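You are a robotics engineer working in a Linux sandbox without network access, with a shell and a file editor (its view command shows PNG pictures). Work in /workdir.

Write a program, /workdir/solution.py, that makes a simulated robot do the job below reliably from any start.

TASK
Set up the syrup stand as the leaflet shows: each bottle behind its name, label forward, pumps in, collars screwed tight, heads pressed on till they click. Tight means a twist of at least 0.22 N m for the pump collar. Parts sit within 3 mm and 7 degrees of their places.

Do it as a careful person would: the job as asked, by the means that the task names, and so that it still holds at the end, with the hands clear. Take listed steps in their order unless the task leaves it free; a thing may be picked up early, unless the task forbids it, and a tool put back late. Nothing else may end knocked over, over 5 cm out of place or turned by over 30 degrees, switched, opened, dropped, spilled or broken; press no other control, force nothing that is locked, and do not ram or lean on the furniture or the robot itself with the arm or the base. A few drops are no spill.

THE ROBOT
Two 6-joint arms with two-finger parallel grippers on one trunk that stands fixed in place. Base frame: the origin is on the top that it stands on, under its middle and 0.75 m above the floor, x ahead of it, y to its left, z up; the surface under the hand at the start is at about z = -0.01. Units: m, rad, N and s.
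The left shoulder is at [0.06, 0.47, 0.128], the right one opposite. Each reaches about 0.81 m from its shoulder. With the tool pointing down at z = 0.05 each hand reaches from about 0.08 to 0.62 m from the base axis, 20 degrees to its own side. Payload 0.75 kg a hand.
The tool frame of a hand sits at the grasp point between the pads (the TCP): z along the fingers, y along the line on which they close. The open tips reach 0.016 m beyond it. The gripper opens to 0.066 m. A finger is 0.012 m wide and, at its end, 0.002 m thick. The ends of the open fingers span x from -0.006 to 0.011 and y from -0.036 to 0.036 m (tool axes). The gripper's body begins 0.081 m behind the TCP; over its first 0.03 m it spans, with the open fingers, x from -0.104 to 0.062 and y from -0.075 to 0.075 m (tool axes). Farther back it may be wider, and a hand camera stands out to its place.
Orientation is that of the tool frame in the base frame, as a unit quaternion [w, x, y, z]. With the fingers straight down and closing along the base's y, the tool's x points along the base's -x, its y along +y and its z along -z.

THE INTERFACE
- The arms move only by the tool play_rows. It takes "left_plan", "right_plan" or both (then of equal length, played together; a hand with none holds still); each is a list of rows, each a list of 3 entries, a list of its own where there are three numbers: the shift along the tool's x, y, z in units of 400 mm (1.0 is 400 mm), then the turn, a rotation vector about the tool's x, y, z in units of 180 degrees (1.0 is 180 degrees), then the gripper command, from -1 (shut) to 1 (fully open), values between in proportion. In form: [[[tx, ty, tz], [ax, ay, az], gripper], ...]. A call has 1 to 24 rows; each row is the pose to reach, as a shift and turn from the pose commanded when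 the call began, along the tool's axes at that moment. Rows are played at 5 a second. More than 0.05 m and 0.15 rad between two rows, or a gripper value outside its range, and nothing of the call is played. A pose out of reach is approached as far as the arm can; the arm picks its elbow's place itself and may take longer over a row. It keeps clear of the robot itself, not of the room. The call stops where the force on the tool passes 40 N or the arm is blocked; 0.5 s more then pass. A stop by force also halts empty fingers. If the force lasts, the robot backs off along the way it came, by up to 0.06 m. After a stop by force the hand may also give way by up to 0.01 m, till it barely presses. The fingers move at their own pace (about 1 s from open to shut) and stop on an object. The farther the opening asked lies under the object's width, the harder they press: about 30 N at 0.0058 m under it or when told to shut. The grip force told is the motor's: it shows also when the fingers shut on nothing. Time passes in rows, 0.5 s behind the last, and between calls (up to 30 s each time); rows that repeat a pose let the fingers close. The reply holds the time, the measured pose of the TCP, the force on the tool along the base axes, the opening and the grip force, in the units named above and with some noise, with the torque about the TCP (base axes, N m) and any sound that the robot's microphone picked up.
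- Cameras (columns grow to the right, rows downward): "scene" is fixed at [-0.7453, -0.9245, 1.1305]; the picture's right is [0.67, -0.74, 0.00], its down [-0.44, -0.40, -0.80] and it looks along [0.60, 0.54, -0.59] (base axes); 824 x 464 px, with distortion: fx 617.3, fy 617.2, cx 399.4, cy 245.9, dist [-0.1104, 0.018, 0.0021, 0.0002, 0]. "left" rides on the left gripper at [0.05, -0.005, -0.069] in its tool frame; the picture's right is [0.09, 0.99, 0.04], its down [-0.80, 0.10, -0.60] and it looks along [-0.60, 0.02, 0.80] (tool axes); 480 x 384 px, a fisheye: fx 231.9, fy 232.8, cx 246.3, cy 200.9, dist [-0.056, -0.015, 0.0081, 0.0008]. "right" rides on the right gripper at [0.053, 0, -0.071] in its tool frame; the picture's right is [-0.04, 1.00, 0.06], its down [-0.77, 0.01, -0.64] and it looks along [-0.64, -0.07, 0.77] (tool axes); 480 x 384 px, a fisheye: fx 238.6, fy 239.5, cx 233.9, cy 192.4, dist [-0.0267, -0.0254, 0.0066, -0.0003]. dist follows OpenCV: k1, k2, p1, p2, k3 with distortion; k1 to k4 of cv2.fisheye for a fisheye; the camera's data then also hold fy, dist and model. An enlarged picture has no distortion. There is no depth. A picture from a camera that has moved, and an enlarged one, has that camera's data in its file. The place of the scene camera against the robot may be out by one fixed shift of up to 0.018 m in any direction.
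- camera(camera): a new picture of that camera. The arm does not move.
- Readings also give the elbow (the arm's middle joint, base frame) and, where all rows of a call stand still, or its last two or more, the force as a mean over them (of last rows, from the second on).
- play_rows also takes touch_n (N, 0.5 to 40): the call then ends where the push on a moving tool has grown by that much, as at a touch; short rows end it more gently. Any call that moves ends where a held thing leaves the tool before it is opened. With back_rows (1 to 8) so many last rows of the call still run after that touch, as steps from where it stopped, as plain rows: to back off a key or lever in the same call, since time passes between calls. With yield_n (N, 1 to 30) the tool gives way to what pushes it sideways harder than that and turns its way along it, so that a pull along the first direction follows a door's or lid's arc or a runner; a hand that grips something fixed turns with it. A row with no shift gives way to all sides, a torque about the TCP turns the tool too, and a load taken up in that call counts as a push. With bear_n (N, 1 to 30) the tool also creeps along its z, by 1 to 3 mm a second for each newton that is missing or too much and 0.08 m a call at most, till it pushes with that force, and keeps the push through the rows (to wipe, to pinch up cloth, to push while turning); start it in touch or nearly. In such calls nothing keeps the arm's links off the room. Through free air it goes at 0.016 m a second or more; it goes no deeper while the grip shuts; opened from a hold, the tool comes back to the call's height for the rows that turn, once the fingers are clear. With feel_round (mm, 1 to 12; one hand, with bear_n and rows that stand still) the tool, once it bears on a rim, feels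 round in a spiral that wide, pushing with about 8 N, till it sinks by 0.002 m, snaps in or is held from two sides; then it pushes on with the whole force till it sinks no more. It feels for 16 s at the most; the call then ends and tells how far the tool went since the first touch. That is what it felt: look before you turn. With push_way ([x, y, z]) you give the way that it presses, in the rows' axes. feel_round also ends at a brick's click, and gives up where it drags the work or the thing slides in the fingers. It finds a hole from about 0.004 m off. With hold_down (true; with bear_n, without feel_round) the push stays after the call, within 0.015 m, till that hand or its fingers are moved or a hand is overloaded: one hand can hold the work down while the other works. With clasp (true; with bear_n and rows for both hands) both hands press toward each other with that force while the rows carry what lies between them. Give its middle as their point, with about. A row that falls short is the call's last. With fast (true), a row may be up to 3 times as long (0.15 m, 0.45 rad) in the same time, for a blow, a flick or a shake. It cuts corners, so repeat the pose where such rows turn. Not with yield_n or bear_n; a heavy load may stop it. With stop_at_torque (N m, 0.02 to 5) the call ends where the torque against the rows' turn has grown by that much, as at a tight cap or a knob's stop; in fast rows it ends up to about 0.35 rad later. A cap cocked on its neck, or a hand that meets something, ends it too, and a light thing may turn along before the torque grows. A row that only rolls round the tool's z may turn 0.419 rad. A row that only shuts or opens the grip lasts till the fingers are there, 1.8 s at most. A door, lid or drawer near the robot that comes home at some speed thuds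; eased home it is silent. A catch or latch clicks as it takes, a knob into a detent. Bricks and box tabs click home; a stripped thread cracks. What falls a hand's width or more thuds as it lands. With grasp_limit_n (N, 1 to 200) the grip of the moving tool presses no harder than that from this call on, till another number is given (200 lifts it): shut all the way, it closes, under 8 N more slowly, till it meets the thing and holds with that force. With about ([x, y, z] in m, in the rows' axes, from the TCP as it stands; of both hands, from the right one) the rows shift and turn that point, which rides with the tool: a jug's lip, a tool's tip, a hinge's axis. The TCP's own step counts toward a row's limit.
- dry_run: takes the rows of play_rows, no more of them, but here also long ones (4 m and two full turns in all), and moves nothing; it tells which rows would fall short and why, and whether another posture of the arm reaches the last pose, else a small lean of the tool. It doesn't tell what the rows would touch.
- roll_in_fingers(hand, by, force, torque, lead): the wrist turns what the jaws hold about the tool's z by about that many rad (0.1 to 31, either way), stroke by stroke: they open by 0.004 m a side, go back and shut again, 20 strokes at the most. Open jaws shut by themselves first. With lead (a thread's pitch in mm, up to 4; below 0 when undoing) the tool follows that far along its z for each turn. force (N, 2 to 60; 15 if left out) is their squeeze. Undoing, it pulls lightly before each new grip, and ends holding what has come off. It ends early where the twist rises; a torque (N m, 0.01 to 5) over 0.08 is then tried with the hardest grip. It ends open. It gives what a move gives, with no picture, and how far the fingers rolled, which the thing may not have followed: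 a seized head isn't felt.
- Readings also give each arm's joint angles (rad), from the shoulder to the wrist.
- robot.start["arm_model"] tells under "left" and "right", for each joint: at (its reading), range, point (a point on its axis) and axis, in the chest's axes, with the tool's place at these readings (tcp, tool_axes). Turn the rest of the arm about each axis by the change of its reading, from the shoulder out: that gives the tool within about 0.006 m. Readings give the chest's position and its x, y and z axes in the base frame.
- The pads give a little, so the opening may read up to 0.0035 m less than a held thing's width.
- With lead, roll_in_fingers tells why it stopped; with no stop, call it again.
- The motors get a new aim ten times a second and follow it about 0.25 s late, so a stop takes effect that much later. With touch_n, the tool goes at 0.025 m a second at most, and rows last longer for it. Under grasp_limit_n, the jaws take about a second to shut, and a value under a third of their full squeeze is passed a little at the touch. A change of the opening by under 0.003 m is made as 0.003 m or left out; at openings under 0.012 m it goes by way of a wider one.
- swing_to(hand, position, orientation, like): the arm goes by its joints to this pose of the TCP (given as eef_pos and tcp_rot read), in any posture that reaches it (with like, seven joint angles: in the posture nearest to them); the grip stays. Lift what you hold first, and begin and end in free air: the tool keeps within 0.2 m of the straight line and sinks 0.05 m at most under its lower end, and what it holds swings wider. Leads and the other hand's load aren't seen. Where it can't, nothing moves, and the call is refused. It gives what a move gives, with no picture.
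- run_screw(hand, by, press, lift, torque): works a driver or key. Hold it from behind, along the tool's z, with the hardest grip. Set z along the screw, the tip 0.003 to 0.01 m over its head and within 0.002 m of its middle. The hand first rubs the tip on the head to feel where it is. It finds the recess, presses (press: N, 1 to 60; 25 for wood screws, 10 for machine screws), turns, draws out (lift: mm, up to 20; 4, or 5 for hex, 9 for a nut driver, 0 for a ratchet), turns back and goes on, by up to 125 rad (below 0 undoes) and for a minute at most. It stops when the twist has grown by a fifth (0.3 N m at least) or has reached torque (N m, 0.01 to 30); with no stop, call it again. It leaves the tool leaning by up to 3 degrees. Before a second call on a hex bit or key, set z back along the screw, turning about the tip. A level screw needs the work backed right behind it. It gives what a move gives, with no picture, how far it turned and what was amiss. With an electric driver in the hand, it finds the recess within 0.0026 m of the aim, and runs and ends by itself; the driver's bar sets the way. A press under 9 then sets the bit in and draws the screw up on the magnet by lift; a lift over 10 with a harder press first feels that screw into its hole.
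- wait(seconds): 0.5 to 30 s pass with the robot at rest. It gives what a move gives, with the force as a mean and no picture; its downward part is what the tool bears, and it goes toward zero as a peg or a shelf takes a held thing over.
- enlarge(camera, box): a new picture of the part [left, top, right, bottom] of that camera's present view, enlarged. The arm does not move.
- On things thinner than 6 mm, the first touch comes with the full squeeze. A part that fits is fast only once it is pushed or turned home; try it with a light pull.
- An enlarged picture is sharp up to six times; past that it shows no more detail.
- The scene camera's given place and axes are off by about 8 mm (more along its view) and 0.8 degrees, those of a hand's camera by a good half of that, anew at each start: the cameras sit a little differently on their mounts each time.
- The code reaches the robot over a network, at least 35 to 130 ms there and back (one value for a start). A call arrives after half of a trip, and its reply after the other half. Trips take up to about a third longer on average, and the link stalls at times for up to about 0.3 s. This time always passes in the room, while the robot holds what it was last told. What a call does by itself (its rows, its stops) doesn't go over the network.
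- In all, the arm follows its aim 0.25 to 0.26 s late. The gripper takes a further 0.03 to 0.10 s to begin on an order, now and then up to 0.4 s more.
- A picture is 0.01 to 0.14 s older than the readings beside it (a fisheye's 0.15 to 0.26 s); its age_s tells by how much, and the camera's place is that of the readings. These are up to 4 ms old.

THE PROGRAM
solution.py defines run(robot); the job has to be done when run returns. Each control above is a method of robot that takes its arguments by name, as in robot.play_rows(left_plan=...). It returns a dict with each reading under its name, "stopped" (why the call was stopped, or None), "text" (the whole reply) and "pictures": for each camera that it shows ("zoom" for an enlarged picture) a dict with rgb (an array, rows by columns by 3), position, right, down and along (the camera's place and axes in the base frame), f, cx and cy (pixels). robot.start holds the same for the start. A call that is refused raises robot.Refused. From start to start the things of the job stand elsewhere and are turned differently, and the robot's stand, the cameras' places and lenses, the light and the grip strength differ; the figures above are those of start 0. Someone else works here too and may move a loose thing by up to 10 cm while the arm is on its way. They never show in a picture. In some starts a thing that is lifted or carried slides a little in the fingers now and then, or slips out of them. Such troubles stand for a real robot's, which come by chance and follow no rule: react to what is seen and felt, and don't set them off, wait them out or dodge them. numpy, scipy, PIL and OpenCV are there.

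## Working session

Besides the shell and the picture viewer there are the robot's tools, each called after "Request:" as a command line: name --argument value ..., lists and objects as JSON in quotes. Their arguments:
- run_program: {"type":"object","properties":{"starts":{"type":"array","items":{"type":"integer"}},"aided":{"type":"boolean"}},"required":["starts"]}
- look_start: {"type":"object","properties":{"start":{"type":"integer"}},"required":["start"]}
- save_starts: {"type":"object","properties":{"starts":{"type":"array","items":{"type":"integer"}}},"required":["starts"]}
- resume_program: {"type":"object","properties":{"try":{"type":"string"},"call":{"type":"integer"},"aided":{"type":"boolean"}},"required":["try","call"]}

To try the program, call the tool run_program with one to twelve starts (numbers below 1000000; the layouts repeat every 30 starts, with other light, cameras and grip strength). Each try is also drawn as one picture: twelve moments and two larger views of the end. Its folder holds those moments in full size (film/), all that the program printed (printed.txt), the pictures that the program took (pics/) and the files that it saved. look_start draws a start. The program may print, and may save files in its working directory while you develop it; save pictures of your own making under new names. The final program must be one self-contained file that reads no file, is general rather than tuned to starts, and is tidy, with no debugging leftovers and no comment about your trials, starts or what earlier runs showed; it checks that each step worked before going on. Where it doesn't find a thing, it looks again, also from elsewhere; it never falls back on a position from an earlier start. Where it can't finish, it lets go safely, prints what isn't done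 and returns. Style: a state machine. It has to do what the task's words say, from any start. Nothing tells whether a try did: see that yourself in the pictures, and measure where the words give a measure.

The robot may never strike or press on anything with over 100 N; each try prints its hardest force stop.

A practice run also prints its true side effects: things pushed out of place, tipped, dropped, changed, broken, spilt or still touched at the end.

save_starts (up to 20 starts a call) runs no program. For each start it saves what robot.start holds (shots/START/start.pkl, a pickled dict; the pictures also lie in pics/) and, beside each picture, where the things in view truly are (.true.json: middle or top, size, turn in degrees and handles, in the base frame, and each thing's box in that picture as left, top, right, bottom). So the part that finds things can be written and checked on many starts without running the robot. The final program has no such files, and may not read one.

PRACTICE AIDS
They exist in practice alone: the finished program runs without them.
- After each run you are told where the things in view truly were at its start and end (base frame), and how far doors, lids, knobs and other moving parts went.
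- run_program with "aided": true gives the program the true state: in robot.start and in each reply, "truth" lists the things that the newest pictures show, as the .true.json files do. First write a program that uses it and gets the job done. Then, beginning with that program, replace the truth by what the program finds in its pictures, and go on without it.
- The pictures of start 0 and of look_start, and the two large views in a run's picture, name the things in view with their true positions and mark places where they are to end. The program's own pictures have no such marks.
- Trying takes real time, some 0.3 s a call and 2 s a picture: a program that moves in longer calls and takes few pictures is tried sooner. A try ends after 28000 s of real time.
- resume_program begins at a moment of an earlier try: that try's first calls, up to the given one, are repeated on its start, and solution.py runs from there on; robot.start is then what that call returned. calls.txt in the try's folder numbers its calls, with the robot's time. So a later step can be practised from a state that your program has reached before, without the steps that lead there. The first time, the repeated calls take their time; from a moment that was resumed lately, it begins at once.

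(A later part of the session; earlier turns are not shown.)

```bash
cd /workdir && cat src/1_geometry.py src/2_arm.py
```

```text
"""Sets up the syrup stand: bottles behind their names, pumps in, collars screwed tight, heads pressed on.

The arms are first calibrated on the stand, and the parts are found with the hands' cameras. Each part is then
measured, taken, measured again in the fingers, fitted and checked. The state machine is the class Job, at the end.
"""

import collections
import contextlib
import copy
import functools
import itertools

import cv2
import numpy as np
from scipy.ndimage import gaussian_filter1d
from scipy.spatial.transform import Rotation

# ------------------------------------------------------------------ geometry

MM = 0.001
DEG = np.pi / 180
EX, EY, EZ = np.eye(3)
DOWN = np.diag([-1.0, 1.0, -1.0])
norm = np.linalg.norm


class Trouble(Exception):
    """A step did not go as it should."""


def unit(v):
    return v / (norm(v, axis=-1, keepdims=True) + 1e-12)


def wrap(angle):
    return (angle + np.pi) % (2 * np.pi) - np.pi


def heading(v):
    return np.arctan2(v[1], v[0])


def level(angle):
    """The level unit vector of a heading."""
    return np.array([np.cos(angle), np.sin(angle), 0.0])


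def eased(count):
    """Shares of a way that begin and end slowly."""
    return (1 - np.cos(np.pi * np.arange(1, count + 1) / count)) / 2


def corners(middle, size):
    return np.add(middle, np.array(list(itertools.product((-0.5, 0.5), repeat=3))) * size)


def rotm(vector):
    return cv2.Rodrigues(np.asarray(vector, float))[0]


def rotv(matrix):
    return Rotation.from_matrix(matrix).as_rotvec()


def rz(angle):
    return rotm(EZ * angle)


class Pose:
    """A rigid frame: its origin p and its axes R (as columns)."""

    def __init__(self, p=(0, 0, 0), R=None):
        self.p = np.array(p, float)
        self.R = np.eye(3) if R is None else R

    def __matmul__(self, other):
        return Pose(self.p + self.R @ other.p, self.R @ other.R)

    def __call__(self, points):
        return np.asarray(points, float) @ self.R.T + self.p

    def inv(self):
        return Pose(-self.R.T @ self.p, self.R.T)

    def moved(self, shift, turn=(0, 0, 0)):
        """Shifted along, and turned in place about, the outer axes."""
        return Pose(self.p + shift, rotm(turn) @ self.R)

    def raised(self, height):
        return Pose(self.p + height * EZ, self.R)

    def turned(self, angles):
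        """A list of this pose, turned about its own z by each of the angles."""
        return [self @ Pose(R=rz(angle)) for angle in angles]

    def swivelled(self, angles, point):
        """A list of this pose, turned about the upright through a point of its own by each of the angles."""
        return [Pose(self(point), rz(angle) @ self.R) @ Pose(-point) for angle in angles]

    def to(self, other):
        """The shift and turn (six numbers) that lead to the other pose."""
        return np.r_[other.p - self.p, rotv(other.R @ self.R.T)]

    def upright(self):
        return Pose(self.p, rz(self.yaw))

    @property
    def yaw(self):
        return np.arctan2(self.R[1, 0] - self.R[0, 1], self.R[0, 0] + self.R[1, 1])

    @property
    def tilt(self):
        return np.arccos(np.clip(self.R[2, 2], -1, 1))


def line(start, end, pace):
    """Poses that ease along a straight line, about pace apart."""
    way = start.to(end)
    count = int(max(norm(way[:3]) / pace, norm(way[3:]) / 0.09)) + 2
    return [start.moved(share * way[:3], share * way[3:]) for share in eased(count)]


def tool_rot(yaw, pitch=0.0, bank=0.0):
    """Tool axes: the camera faces yaw; the fingers lean that way by pitch and to the left by bank."""
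    return rz(yaw) @ rotm([bank, -pitch, 0.0]) @ DOWN


def tool_angles(R):
    yaw = Pose(R=R @ DOWN).yaw
    lean = rotv(rz(-yaw) @ R @ DOWN)
    return np.array([yaw, -lean[1], lean[0]])


# ---------------------------------------------------------------------- arms

JOINTS = [0, 1, 3, 4, 5, 6]
JOINT_AXES = [EZ, EY, EY, EX, EY, EX]
FLANGE = np.array([[0.0, 0, 1], [0, 1, 0], [-1, 0, 0]])
FULL_GAP = 0.066
# The joints' stiffness (N m a rad), how far gravity draws them from their aims, and how far friction holds them back.
STIFFNESS = np.array([200, 290, 270, 90, 110, 40])
SAG = np.array([0, -22.5, -10, 8, -1, 0]) * 1e-3
FRICTION, FRICTION_OF_LOAD = 2e-3, 0.52
# The gravity torque (N m) against which the shoulder still lifts.
SHOULDER_STRENGTH = 8.9
# What is calibrated of an arm: joint offsets, shift and turn of the camera, sag of four joints, lean of the base.
ARM_ERROR_SPREAD = np.r_[np.array([2, 1, 1, 4, 4, 4]) * DEG, [5 * MM] * 3, [0.45 * DEG] * 3, [0.3 * DEG] * 6]


class Link:
    """The connection to the robot, with its latest readings."""

    def __init__(self, robot):
        self.robot = robot
        self.readings, self.sounds = robot.start, ""

    def call(self, control, **arguments):
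        try:
            reply = getattr(self.robot, control)(**arguments)
        except self.robot.Refused as refusal:
            raise Trouble(f"{control} was refused: {refusal}") from None
        if "time_s" in reply:
            self.readings = reply
            self.sounds += "".join(row for row in reply["text"].splitlines() if row.startswith("heard"))
        return reply

    def clicked(self):
        return "snap" in self.sounds or "click" in self.sounds


def camera_pose(picture):
    axes = np.array([picture["right"], picture["down"], picture["along"]]).T
    return Pose(picture["position"], Rotation.from_matrix(axes).as_matrix())


def gravity_loads(q):
    """How much of its greatest gravity load each joint bears, roughly."""
    upper, fore = np.cos(np.cumsum(q[1:3]))
    hand = np.cos(q[4]) * fore - np.sin(q[4]) * np.cos(q[3]) * np.sin(q[1] + q[2])
    roll = np.sin(q[4]) * np.sin(q[3]) * fore
    return np.array([0, 0.7 * upper + 0.45 * fore + 0.1 * hand, fore + 0.2 * hand, roll, hand, 0])


class Arm:
    """One arm. Poses given to and by it are true poses: the calibrated errors are taken off here."""

    def __init__(self, link, name):
        self.link, self.name = link, name
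        start = link.robot.start
        model, chest = start["arm_model"][name], np.array(start["chest position"])
        points = np.array(model["point"]) + chest
        tool = Pose(model["tcp"] + chest, Rotation.from_matrix(np.array(model["tool_axes"]).T).as_matrix())
        self.shoulder = points[1]
        self.side = np.sign(self.shoulder[1])
        self.lengths = [0, norm(points[3] - points[1]), norm(points[5] - points[3]), 0, 0, norm(tool.p - points[5])]
        q = self.inverse(tool)
        self.signs = np.sign((self.chain(q)[2] * np.array(model["axis"])[JOINTS]).sum(1))
        self.zero = q - self.signs * np.array(model["at"])[JOINTS]
        self.limits = np.sort(self.zero + self.signs * np.array(model["range"])[JOINTS].T, axis=0)
        self.lens = start["pictures"][name]
        self.told_mount = tool.inv() @ camera_pose(self.lens)
        self.errors = np.zeros(len(ARM_ERROR_SPREAD))
        self.aim, self.bias = tool, np.zeros(6)
        self.opening = FULL_GAP
        self.held, self.in_hand = None, None

    # kinematics

    def chain(self, q):
        """The tool's pose, and a point and the axis of each joint."""
        p, R, points, axes = self.shoulder, np.eye(3), [], []
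        for angle, axis, length in zip(q, JOINT_AXES, self.lengths):
            points.append(p)
            axes.append(R @ axis)
            R = R @ rotm(axis * angle)
            p = p + length * R[:, 0]
        return Pose(p, R @ FLANGE), np.array(points), np.array(axes)

    def forward(self, q):
        return self.chain(q)[0]

    def wrist(self, pose):
        return pose.p - self.lengths[5] * pose.R[:, 2] - self.shoulder

    def drawn_in(self, pose):
        """The pose, brought toward the shoulder if it is too far."""
        wrist = self.wrist(pose)
        reach = np.sqrt(max((0.977 * sum(self.lengths[1:3])) ** 2 - wrist[2] ** 2, 0))
        return pose.moved(min(0, reach - norm(wrist[:2])) * level(heading(wrist)))

    def inverse(self, pose):
        """Joint angles with the elbow up; the elbow is straight where the pose is too far."""
        upper, fore = self.lengths[1:3]
        wrist = self.wrist(pose)
        elbow = np.arccos(np.clip((wrist @ wrist - upper**2 - fore**2) / (2 * upper * fore), -1, 1))
        waist = heading(wrist)
        lift = -np.arctan2(wrist[2], norm(wrist[:2])) - np.arctan2(fore * np.sin(elbow), upper + fore * np.cos(elbow))
        W = (rz(waist) @ rotm(EY * (lift + elbow))).T @ pose.R @ FLANGE.T
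        return np.array([waist, lift, elbow, np.arctan2(W[1, 0], -W[2, 0]),
                         np.arccos(np.clip(W[0, 0], -1, 1)), np.arctan2(W[0, 1], W[0, 2])])

    def jacobian(self, q, point):
        _, points, axes = self.chain(q)
        return np.vstack([np.cross(axes, point - points).T, axes.T])

    def ease(self, pose):
        """How far (rad) the pose is from a joint's limit, a straight elbow or a straight wrist."""
        q = self.inverse(pose)
        read = q - self.errors[:6]
        return min((read - self.limits[0]).min() - 0.06, (self.limits[1] - read).min() - 0.06,
                   q[2] - 0.42, q[4] - 0.4, 1.4 - abs(q[3]))

    def sag(self, q, weight):
        """How far gravity draws the joints from their aims, with a weight (N) on the tool."""
        return SAG * gravity_loads(q) + self.jacobian(q, self.forward(q).p)[2] * weight / STIFFNESS

    def strain(self, pose, weight):
        return abs(self.sag(self.inverse(pose), weight)[1]) * STIFFNESS[1] / SHOULDER_STRENGTH

    def true_forward(self, q, errors=None):
        """Where the tool truly is at these readings."""
        errors = self.errors if errors is None else errors
        tool = self.forward(q + errors[:6] + np.r_[0, errors[12:16], 0] * gravity_loads(q))
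        lean = rotm(np.r_[errors[16:], 0])
        return Pose(self.shoulder - lean @ self.shoulder, lean) @ tool

    def readings_for(self, pose):
        q = self.inverse(pose)
        guess = q - self.errors[:6]
        return guess + wrap(q - self.inverse(self.true_forward(guess)))

    def mount(self, errors=None):
        """The camera's true pose in the tool frame."""
        errors = self.errors if errors is None else errors
        return self.told_mount.moved(errors[6:9], errors[9:12])

    def camera_joints(self, told):
        """The joint readings that go with the told pose of the camera."""
        return self.inverse(told @ self.told_mount.inv())

    # readings

    def reading(self, what):
        return np.array(self.link.readings[f"{self.name}_{what}"], float)

    def joints(self):
        """The joint readings, refined by the finer reading of the tool's place."""
        q = self.zero + self.signs * self.reading("joint angles")[JOINTS]
        told = Pose(self.reading("eef_pos"), Rotation.from_quat(np.roll(self.reading("tcp_rot"), -1)).as_matrix())
        weight = np.repeat([6.0, 0.6], 3)
        J = self.jacobian(q, told.p) * weight[:, None]
        return q + np.linalg.solve(J.T @ J + np.eye(6), J.T @ (self.forward(q).to(told) * weight))

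    def pose(self):
        return self.true_forward(self.joints())

    def gap(self):
        return float(self.reading("finger_gap"))

    def empty(self):
        return self.gap() < 3 * MM

    def support(self):
        """The upward force on the tool; friction makes up to 7 N of it."""
        return self.reading("contact_force")[2]

    # motion

    def send(self, aims, **options):
        """Plays motor aims (poses) as rows. Gives why the robot stopped, or None."""
        poses = []
        for aim in aims:
            last = poses[-1] if poses else self.aim
            step = last.to(aim)
            count = int(max(norm(step[:3]) / 0.048, norm(step[3:]) / 0.145)) + 1
            poses += [last.moved(*np.split(step * (i + 1) / count, 2)) for i in range(count)]
        grip = float(np.clip(2 * self.opening / FULL_GAP - 1, -1, 1))
        for first in range(0, len(poses), 24):
            steps = [self.aim.inv() @ pose for pose in poses[first:first + 24]]
            rows = [[(step.p / 0.4).tolist(), (rotv(step.R) / np.pi).tolist(), grip] for step in steps]
            reply = self.link.call("play_rows", **{f"{self.name}_plan": rows}, **options)
            self.aim = self.aim @ steps[-1]
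            self.aim.R = Rotation.from_matrix(self.aim.R).as_matrix()
            if reply["stopped"] or "out of reach" in reply["text"]:
                self.aim = self.forward(self.joints())
                self.anchor()
                return reply["stopped"] or "out of reach"
        return None

    def anchor(self):
        """Gives the motors a known aim that holds the arm where it is: rows are relative, and their sum drifts."""
        q, like = self.joints(), np.zeros(7)
        like[JOINTS], self.bias = self.signs * (q - self.zero), np.zeros(6)
        aim = self.forward(q + self.lead(q, 0))
        with contextlib.suppress(Trouble):
            self.link.call("swing_to", hand=self.name, position=aim.p.tolist(), like=like.tolist(),
                           orientation=np.roll(Rotation.from_matrix(aim.R).as_quat(), 1).tolist())
            self.aim = aim

    def lead(self, q, ways, push=0.0):
        """How far the aims lie ahead of joints that move in some ways (-1 to 1), while the tool pushes down (N)."""
        sag = self.sag(q, (self.held.weight if self.held else 0) - push)
        return sag + ways * (FRICTION + FRICTION_OF_LOAD * abs(sag)) + self.bias

    def drive(self, path, push=0.0, learn=0.5, **options):
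        """Leads the joints along a path of readings. A share of the miss at its end is made up for from then on."""
        last, ways, aims = self.joints(), np.zeros(6), []
        for q in path:
            ways = np.clip(ways + (q - last) / 0.0012, -1, 1)
            aims.append(self.forward(q + self.lead(q, ways, push)))
            last = q
        stopped = self.send(aims, **options)
        if not stopped:
            self.bias = np.clip(self.bias + learn * (last - self.joints()), -0.015, 0.015)
        return stopped

    def follow(self, poses, **options):
        return self.drive([self.readings_for(pose) for pose in poses], **options)

    def sweep(self, start, end):
        """Poses on a way round the shoulder on which the tool keeps its lean."""
        ends = []
        for pose in (start, end):
            q, (yaw, pitch, bank) = self.inverse(pose), tool_angles(pose.R)
            wrist = self.wrist(pose)
            ends.append(np.array([q[0], norm(wrist[:2]), wrist[2], q[0] - q[5] + wrap(yaw - q[0] + q[5]), pitch, bank]))
        poses = []
        for share in eased(int(max(norm(end.p - start.p) / 0.022, norm((ends[1] - ends[0])[3:]) / 0.1)) + 2):
            waist, out, up, *angles = ends[0] + share * (ends[1] - ends[0])
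            R = tool_rot(*angles)
            poses.append(Pose(self.shoulder + out * level(waist) + up * EZ + self.lengths[5] * R[:, 2], R))
        return poses

    def swing(self, start, end):
        """Poses on the way that the joints go most simply."""
        first, last = self.inverse(start), self.inverse(end)
        count = int(max(norm(end.p - start.p) / 0.032, abs(last - first).max() / 0.1)) + 2
        return [self.forward(first + share * (last - first)) for share in eased(count)]

    def glide(self, poses):
        """Goes through free air."""
        self.insist(self.follow(poses) or self.support() > 13 and "it rests on something")

    def move(self, goal, pace=0.015):
        self.glide(line(self.pose(), goal, pace))

    def insist(self, stopped):
        if stopped:
            raise Trouble(f"the {self.name} arm was stopped: {stopped}")

    def off(self, goal, point):
        """The shift of a point of the tool, and the turn, that lead to the goal."""
        pose = self.pose()
        return np.r_[goal(point) - pose(point), pose.to(goal)[3:]]

    def nudge(self, goal, point, rise, **options):
        """A small move that brings a point of the tool in line with its place at the goal, while it rises or sinks."""
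        weight = 1 / np.array([0.2 * MM, 0.2 * MM, 3 * MM, 0.4 * DEG, 0.4 * DEG, 0.4 * DEG])
        effort = 1 / np.array([0.02, 0.002, 0.004, 0.02, 0.02, 0.03])
        q, off = self.joints(), self.off(goal, point) * [1, 1, 0, 1, 1, 1]
        J = self.jacobian(q + self.errors[:6], self.pose()(point))
        weighted = J * weight[:, None]
        step = np.linalg.solve(weighted.T @ weighted + np.diag(effort**2), weighted.T @ (off * weight))
        step += np.linalg.solve(J, np.r_[rise * EZ, 0, 0, 0])
        shares = np.linspace(0, 1, 3 + int(abs(rise) / (3 * MM)))[1:]
        self.insist(self.drive([q + share * step for share in shares], **options))

    def settle(self, goal, point, within=0.5 * MM, tries=6):
        for _ in range(tries):
            off = self.off(goal, point)
            rise = off[2] if abs(off[2]) > within + MM else 0.0
            if norm(off[:2]) < within and not rise and norm(off[3:]) < 0.8 * DEG:
                return
            self.nudge(goal, point, rise, learn=0.35)

    def lower(self, goal, point, push=3.0, step=4 * MM, free=np.inf):
        """Goes down in steps to the goal, or till it is borne against a push (N). Gives the height that is left.

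        Nothing is met higher than free above the goal.
        """
        height, pushing = -self.off(goal, point)[2], 0.0
        while height > MM and self.support() < push + 14 and pushing <= push + 4 * (self.support() < 5):
            before, down = height, np.clip(height, 2 * MM, step)
            self.nudge(goal, point, -down, push=pushing, learn=0.35 * (height - down > free))
            height = -self.off(goal, point)[2]
            pushing = pushing + push / 2 if before - height < 0.3 * down else 0.0
        return height

    def relax(self):
        """Stops pushing."""
        self.insist(self.drive([self.joints()] * 2, learn=0))

    def grip(self, opening):
        """Moves the fingers to an opening (m); 0 shuts them with all their force."""
        self.opening = opening
        self.insist(self.send([self.aim] * 3))
```

```bash
cd /workdir && cat src/6_world.py
```

```text
# --------------------------------------------------------------------- world

POCKET_DEPTH = 0.0217
TALLEST = 0.165
# The trunk and the feet of the arms, in the base frame.
ROBOT_SOLIDS = [post(0.047, -0.02, 0.06), post(0.03, 0, 1, middle=(-0.012, 0))] + [
    solid for y in (-0.47, 0.47)
    for solid in (post(0.075, -0.02, 0.2, (0.05, 0), (0.01, y)), post(0.008, -0.02, 0.08, (0.16, 0.1), (0, y)))]


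class Thing:
    def __init__(self, kind, pose, flavour=None):
        self.kind, self.pose, self.flavour = kind, pose, flavour
        self.weight = BOTTLE_WEIGHT if flavour else 0.0
        self.home, self.handle, self.slot, self.done = pose, None, None, False

    def __str__(self):
        return f"{self.flavour} {self.kind}" if self.flavour else self.kind

    @property
    def tipped(self):
        """By how many quarter turns it has fallen over."""
        return round(self.pose.tilt / (90 * DEG))

    @property
    def resting(self):
        return self.pose if self.tipped else self.pose.upright()


class World:
    """What is known of the things on the table. A thing's slot is the pocket where it has been fitted."""

    def __init__(self):
        self.scale = 1.0
        self.stand, self.order = None, None
        self.things, self.failed_moves = [], []
        self.places = []  # where things have stood: the leaflet and the clutter begin beyond these

    @property
    def table(self):
        return self.stand.pose.p[2] - self.scale * STAND_HEIGHT if self.stand else 0.0

    @property
    def surveyed(self):
        """Whether all that stands tall is known."""
        return not self.missing("bottle") and not self.missing("holder")

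    def missing(self, kind, flavour=None):
        known = [thing for thing in self.things if thing.kind == kind and flavour in (None, thing.flavour)]
        return (1 if flavour or kind == "holder" else 3) - len(known)

    def shift(self, thing, pose):
        """Gives a thing a new pose; the stand takes along what is fitted in it."""
        for other in self.things if thing is self.stand else []:
            if other.slot is not None:
                other.pose = pose @ thing.pose.inv() @ other.pose
        thing.pose = pose

    def loose(self, kind):
        return [thing for thing in self.things if thing.kind == kind and thing.slot is None]

    def fitted(self, kind, slot):
        return next((thing for thing in self.things if thing.kind == kind and thing.slot == slot), None)

    def middle(self, kind):
        return self.scale * MIDDLE.get(kind, 0) * EZ

    def lying(self, kind, tip, spin, height):
        """The pose of a part that lies in one of its ways, with its middle over the origin."""
        return Pose(self.scale * height * EZ, rotm(EX * tip * DEG) @ rz(spin * DEG)) @ Pose(-self.middle(kind))

    def pocket(self, slot):
        return self.stand.pose @ Pose(self.scale * np.array([(slot - 1) * PITCH, POCKET_Y, -POCKET_DEPTH]))

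    def seat(self, kind, slot):
        """Where a part is to end, by the part that it goes on."""
        if kind == "bottle":
            return self.pocket(slot)
        below, height = {"pump": ("bottle", BOTTLE_HEIGHT - PUMP_SEAT), "collar": ("pump", COLLAR_SEAT),
                         "head": ("pump", PUMP_HEIGHT - HEAD_SOCKET)}[kind]
        return Pose(self.fitted(below, slot).pose(self.scale * height * EZ), rz(self.stand.pose.yaw))

    def over_stand(self, points, rim=0.0):
        return (abs(self.stand.pose.inv()(points)[..., :2]) < np.divide(STAND_TOP, 2) + rim).all(-1)

    def outline(self, thing):
        if thing.kind == "stand":
            return stand_outline(self.order)
        if thing.tipped:
            return {"pump": pump_outline, "collar": fallen_collar_outline, "head": head_outline}.get(
                thing.kind) or fallen_bottle_outline(thing.flavour)
        if thing.kind == "bottle" and thing in self.things:
            sunk = self.over_stand(thing.pose.p) * (self.stand.pose.p[2] - thing.pose.p[2])
            return labelled_bottle_outline(thing.flavour, sunk / self.scale)
        if thing.kind == "bottle":
            return bottle_outline(thing.flavour)
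        if thing.kind == "pump":
            collared = thing.slot is not None and self.fitted("collar", thing.slot)
            lowest = COLLAR_SEAT + COLLAR_HEIGHT + THREAD_LENGTH if collared else PUMP_SEAT
            return functools.partial(pump_outline, lowest=lowest)
        if thing.kind == "collar":
            return collar_outline if thing.slot is None else fitted_collar_outline
        return head_outline

    def chart(self, views):
        """A chart on which things are sought first before the leaflet, and never on the robot or the stand."""
        chart = Chart(views)
        ahead, aside = np.moveaxis(chart.xy, -1, 0)
        points = np.dstack([ahead, aside, 0 * ahead])
        x, y, _ = np.moveaxis(self.stand.pose.inv()(points), -1, 0)
        chart.likely[(y > 0.05 + 0.25 * abs(x)) | (ahead < 0)] = 0.4
        chart.likely[self.over_stand(points, 0.01)] = 0
        chart.likely[(ahead < 0.17) & (abs(aside) > 0.36) | (np.hypot(ahead, aside) < 0.06)] = 0
        return chart

    def bodies(self, kind, rim=0.0):
        """The corners of each solid of a kind of thing, in its own frame."""
        round_about = ring(1, 0, ANY_STEP, 24)[1::2, :3]
        return [np.vstack([solid[:3] + (solid[6] + rim) * round_about + solid[3:6] * np.sign(round_about + end * EZ)
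                           for end in (-1, 1)]) for solid in self.scale * np.array(SOLIDS[kind])]

    def points(self, kind):
        return np.vstack(self.bodies(kind))


class Obstacles:
    """What an arm and its load have to keep clear of."""

    def __init__(self, world, arm, without=()):
        self.world, self.arm = world, arm
        things = [thing for thing in world.things if thing is not arm.held and thing not in without]
        solids = [(Pose(), solid) for solid in ROBOT_SOLIDS]
        solids += [(thing.pose, world.scale * solid) for thing in things for solid in SOLIDS[thing.kind]]
        if world.surveyed:
            sides = [place[1] for place in world.places]
            edges = max(sides + [0.36]) + 0.07, min(sides + [-0.48]) - 0.09
            solids += [(Pose(), post(0, 0, TALLEST, (0.4, 0.3), (0.58, y + 0.3 * np.sign(y)))) for y in edges]
        else:
            solids.append((Pose(), post(0, 0, TALLEST, (2, 2))))
        self.middles = np.array([pose(solid[:3]) for pose, solid in solids])
        self.axes = np.array([pose.R for pose, _ in solids])
        self.sizes = np.array([solid[3:] for _, solid in solids])

    def behind(self, points):
        """The distance to the leaflet that leans back behind the things, and to the wall."""
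        if not self.world.stand:
            return 0.48 - 0.2 * np.maximum(-points[:, 1], 0) - points[:, 0]
        from_stand = self.world.stand.pose.inv()
        x, y, _ = from_stand(points).T
        height = points[:, 2] - self.world.table
        known = from_stand([self.world.stand.pose.p] + self.world.places) + 0.025 * EY
        known = np.vstack([known, (-0.12, 0.055, 0), (0.12, 0.055, 0)])
        foot = (known[:, 1] - 0.12 * abs(x[:, None] - known[:, 0])).max(1)
        leaflet = np.max([0.9 * (foot + 0.5 * height - y), height - 0.27, abs(x) - 0.38], axis=0)
        return np.minimum(leaflet, foot + 0.2 - y)

    def distance(self, points):
        extents = norm(self.sizes[:, :3], axis=1) + self.sizes[:, 3]
        near = norm(self.middles - np.clip(self.middles, points.min(0), points.max(0)), axis=1) < extents + 0.08
        over = abs((points - self.middles[near, None]) @ self.axes[near]) - self.sizes[near, None, :3]
        x, y, above = np.moveaxis(over, -1, 0)
        beside = np.hypot(np.maximum(x, 0), np.maximum(y, 0)) + np.minimum(np.maximum(x, y), 0) - self.sizes[near, 3:]
        gaps = np.hypot(np.maximum(beside, 0), np.maximum(above, 0)) + np.minimum(np.maximum(beside, above), 0)
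        return np.minimum(gaps.min(0, initial=0.08), self.behind(points))

    def clearance(self, pose, points):
        """How far some points that ride with the tool, and the forearm, are from everything."""
        joints = self.arm.chain(self.arm.inverse(pose))[1]
        gaps = self.distance(np.vstack([np.linspace(joints[2], joints[3], 9)[3:], pose(points)]))
        return min(gaps[:6].min() - 0.045, gaps[6:].min())


def carried_points(world, arm):
    """Points over the hand and its load, in the tool frame."""
    hand = hand_points(max(arm.gap(), arm.opening))
    return np.vstack([hand, arm.in_hand(world.points(arm.held.kind))]) if arm.held else hand


def plan_travel(world, arm, goal):
    """The lowest way to a pose that is clear of everything, or None."""
    start, obstacles, points = arm.pose(), Obstacles(world, arm), carried_points(world, arm)
    least_ease = min(0, arm.ease(start), arm.ease(goal)) - 0.03
    detours = [np.zeros(3)] + [length * level(angle) for length in (0.03, 0.06) for angle in np.arange(8) * np.pi / 4]
    for detour, margin, lift in itertools.product(detours, (0.022, 0.008), np.arange(0, 0.36, 0.025)):
        height = min(start.p[2], goal.p[2]) + lift
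        up, over = (arm.drawn_in(pose.moved(detour).raised(max(0, height - pose.p[2]))) for pose in (start, goal))
        if min(obstacles.clearance(pose, points) for pose in (up, over)) < margin:
            continue
        legs = [(line(start, up, 0.018), min(obstacles.clearance(start, points) - 2 * MM, 3 * MM), start, up),
                ((arm.sweep if arm.held else arm.swing)(up, over), margin, None, None),
                (line(over, goal, 0.018), min(obstacles.clearance(goal, points) - 2 * MM, 3 * MM), over, goal)]
        legs = [(poses, least) for poses, least, a, b in legs if a is None or norm(a.p - b.p) > MM]
        if all(arm.ease(pose) > least_ease and obstacles.clearance(pose, points) > least
               for poses, least in legs for pose in poses):
            return [pose for poses, _ in legs for pose in poses]
    return None


def travel(world, arm, goal):
    poses = plan_travel(world, arm, goal)
    if poses is None:
        raise Trouble(f"the {arm.name} arm finds no clear way")
    arm.glide(poses + [goal])


def approach(world, arm, goal):
    """Travels to where fine work begins."""
    travel(world, arm, goal)
    arm.anchor()


def park(world, arm):
    goal = Pose([0.25, 0.43 * arm.side, 0.26], tool_rot(-0.2 * arm.side))
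    if not world.stand:
        arm.glide(arm.swing(arm.pose(), goal))
    elif norm(arm.pose().p - goal.p) > 0.04:
        travel(world, arm, goal)


def make_room(world, arms, arm):
    for other in arms:
        if other is not arm:
            park(world, other)


def viewpoint(world, arm, point, distance, azimuth, slant):
    """A safe pose from which the camera sees a point past the fingers, or None."""
    R = tool_rot(azimuth, slant - 14 * DEG)
    pose = Pose(point - distance * tool_rot(azimuth, slant)[:, 2] - R @ arm.told_mount.p, R)
    safe = arm.ease(pose) > 0.03 and Obstacles(world, arm).clearance(pose, hand_points(FULL_GAP)) > 0.03
    return pose if safe else None


def overlook(world, arm, x, y):
    """A picture of a part of the table, from as straight above as the arm gets; None if it can't."""
    point = np.array([x, y, world.table])
    for slant, turn in itertools.product(np.array([8, 16, 0, 24, 32, -10, 40]) * DEG, (0, 0.5, -0.5)):
        pose = viewpoint(world, arm, point, 0.34 / np.cos(slant), heading(point - arm.shoulder) + turn, slant)
        if pose and plan_travel(world, arm, pose):
            travel(world, arm, pose)
            return look(arm)
    return None


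def close_view(world, arm, thing, reach):
    """An enlarged view of a thing, without what stands before it."""
    points = world.points(thing.kind)
    if thing.kind == "pump" and thing is not arm.held and not thing.tipped:
        points[:, 2] = np.maximum(points[:, 2], world.scale * (COLLAR_SEAT if thing.slot is not None else PUMP_SEAT))
    if arm.held:
        arm.held.pose = arm.pose() @ arm.in_hand
    outward = unit((points - world.middle(thing.kind)) @ thing.pose.R.T * [1, 1, 0])
    view = zoom(arm, thing.pose(points) + reach * (outward - (points[:, 2:] < MM) * (thing is arm.held) * EZ))
    distance = np.inf if thing.kind == "stand" else norm(thing.pose(points.mean(0)) - view.camera.p)
    for other in world.things:
        if other is thing or other.kind in ("stand", "holder") or other.slot is not None and other.slot == thing.slot:
            continue
        for body in map(other.pose, world.bodies(other.kind, MM)):
            if norm(body.mean(0) - view.camera.p) < distance:
                view.hide(body)
    return view


# --------------------------------------------------------------- calibration

STAND_SEARCH = [(0.34, -0.05), (0.42, 0.0), (0.26, -0.1), (0.42, -0.15), (0.26, 0.05), (0.4, 0.12)]


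class Calibration:
    """Finds the errors of both arms, and the stand's pose and scale, from pictures of the stand."""

    def __init__(self, world, arms):
        self.world, self.arms, self.shots = world, arms, []

    def run(self):
        world = self.world
        for arm in self.arms:
            self.find_stand(arm)
            for number, pose in enumerate(self.poses(arm, 12)):
                if plan_travel(world, arm, pose):
                    travel(world, arm, pose)
                    view = zoom(arm, world.stand.pose(corners(0, (0.25, 0.11, 0))), 6 if number > 3 else 25)
                    if self.take(view, self.fit(view, world.stand.pose, world.order, 0.03)) and number < 5:
                        self.solve()
            park(world, arm)
        misfits = self.solve()
        for arm in self.arms:
            if sum(misfit < 9 for shot, misfit in zip(self.shots, misfits) if shot[0] is arm) < 8:
                raise Trouble(f"the {arm.name} hand's pictures of the stand don't agree")

    def find_stand(self, arm):
        world = self.world
        for x, y in ([world.stand.pose.p[:2]] if world.stand else []) + STAND_SEARCH:
            view = overlook(world, arm, x, y)
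            for guess, order in spot_stand(view) if view else []:
                fit = self.fit(view, guess, order, 0.012)
                if self.take(view, fit):
                    if not world.stand:
                        world.stand, world.order = Thing("stand", fit.pose.upright()), order
                        world.things.append(world.stand)
                    self.solve()
                    return
        raise Trouble("the stand was not found")

    def poses(self, arm, count):
        """Views of the stand with the joints as different as can be."""
        chance, obstacles = np.random.default_rng(0), Obstacles(self.world, arm)
        stand = self.world.stand.pose.p
        out, poses = heading(stand - arm.shoulder), []
        for _ in range(2500):
            lean = np.cross(level(out + chance.uniform(-0.6, 1.1) * arm.side), EZ) * chance.uniform(0, 0.9)
            R = rotm(lean) @ tool_rot(out + chance.uniform(-2.6, 2.6))
            pose = Pose(stand - R @ [chance.uniform(-0.06, -0.02), 0, chance.uniform(0.17, 0.33)], R)
            if pose.p[2] > 0.2 and arm.ease(pose) > 0.08 and obstacles.clearance(pose, hand_points(FULL_GAP)) > 0.03:
                poses.append(pose)
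        joints = np.array([arm.inverse(pose) for pose in poses])
        joints, chosen = joints / joints.std(0), [0]
        while len(chosen) < count:
            chosen.append(norm(joints[:, None] - joints[chosen], axis=2).min(1).argmax())
        chosen.sort(key=lambda i: (joints[i, 5] < 0, abs(joints[i, 5])))
        return [poses[i] for i in chosen]

    def fit(self, view, guess, order, reach):
        """The best fit of the stand near a guess, or nearer to or farther from the camera."""
        outline, scale, spread, fits = stand_outline(order), self.world.scale, np.repeat([0.03, 0.1], 3), []
        for nearer in (0, 0.04, -0.04, 0.08):
            poses = guess.moved(nearer * (view.camera.p - guess.p)).turned(np.array([-4, 0, 4]) * DEG)
            rough = Fit(outline, scale, view, *search(outline, scale, view, poses, reach), spread, 8 * MM)
            fits.append(Fit(outline, scale, view, rough.pose, spread))
            if fits[-1].match > 0.93:
                break
        return max(fits, key=lambda fit: fit.match)

    def take(self, view, fit):
        if fit.match < 0.8 or fit.support < 180:
            return False
        seen = view.camera.inv() @ fit.pose
        spread = np.linalg.inv(fit.information) / 2 + np.diag(np.repeat([0.2 * MM, 0.05 * DEG], 3) ** 2)
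        weight = np.linalg.cholesky(np.linalg.inv(spread)).T
        self.shots.append((view.arm, view.joints, Pose(seen.p / self.world.scale, seen.R), weight))
        return True

    def misfits(self, x):
        stand, errors = Pose(x[:3], rz(x[3])), dict(zip(self.arms, np.split(x[5:], 2)))
        return np.array([
            weight @ (arm.true_forward(q, errors[arm]) @ arm.mount(errors[arm]) @ Pose(seen.p * x[4], seen.R)).to(stand)
            for arm, q, seen, weight in self.shots])

    def solve(self):
        """Updates the stand, the scale and the arms' errors. Gives how badly each picture fits."""
        world = self.world
        x = np.r_[world.stand.pose.p, world.stand.pose.yaw, world.scale, self.arms[0].errors, self.arms[1].errors]
        usual = np.r_[x[:2], STAND_HEIGHT - 5 * MM, x[3], 1, np.zeros(len(x) - 5)]
        prior = np.r_[1, 1, 5 * MM, 1, 0.03, ARM_ERROR_SPREAD, ARM_ERROR_SPREAD] ** -2
        for tolerance in (100, 12, 6):
            misfits = self.misfits(x)
            J = np.stack([(self.misfits(x + 1e-6 * step) - misfits).ravel() / 1e-6 for step in np.eye(len(x))], 1)
            weight = np.repeat(1 / (1 + (norm(misfits, axis=1) / tolerance) ** 2), 6)
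            x = x + np.linalg.solve(J.T @ (J * weight[:, None]) + np.diag(prior),
                                    prior * (usual - x) - J.T @ (weight * misfits.ravel()))
        world.stand.pose, world.scale = Pose(x[:3], rz(x[3])), x[4]
        self.arms[0].errors, self.arms[1].errors = np.split(x[5:], 2)
        return norm(self.misfits(x), axis=1)
```

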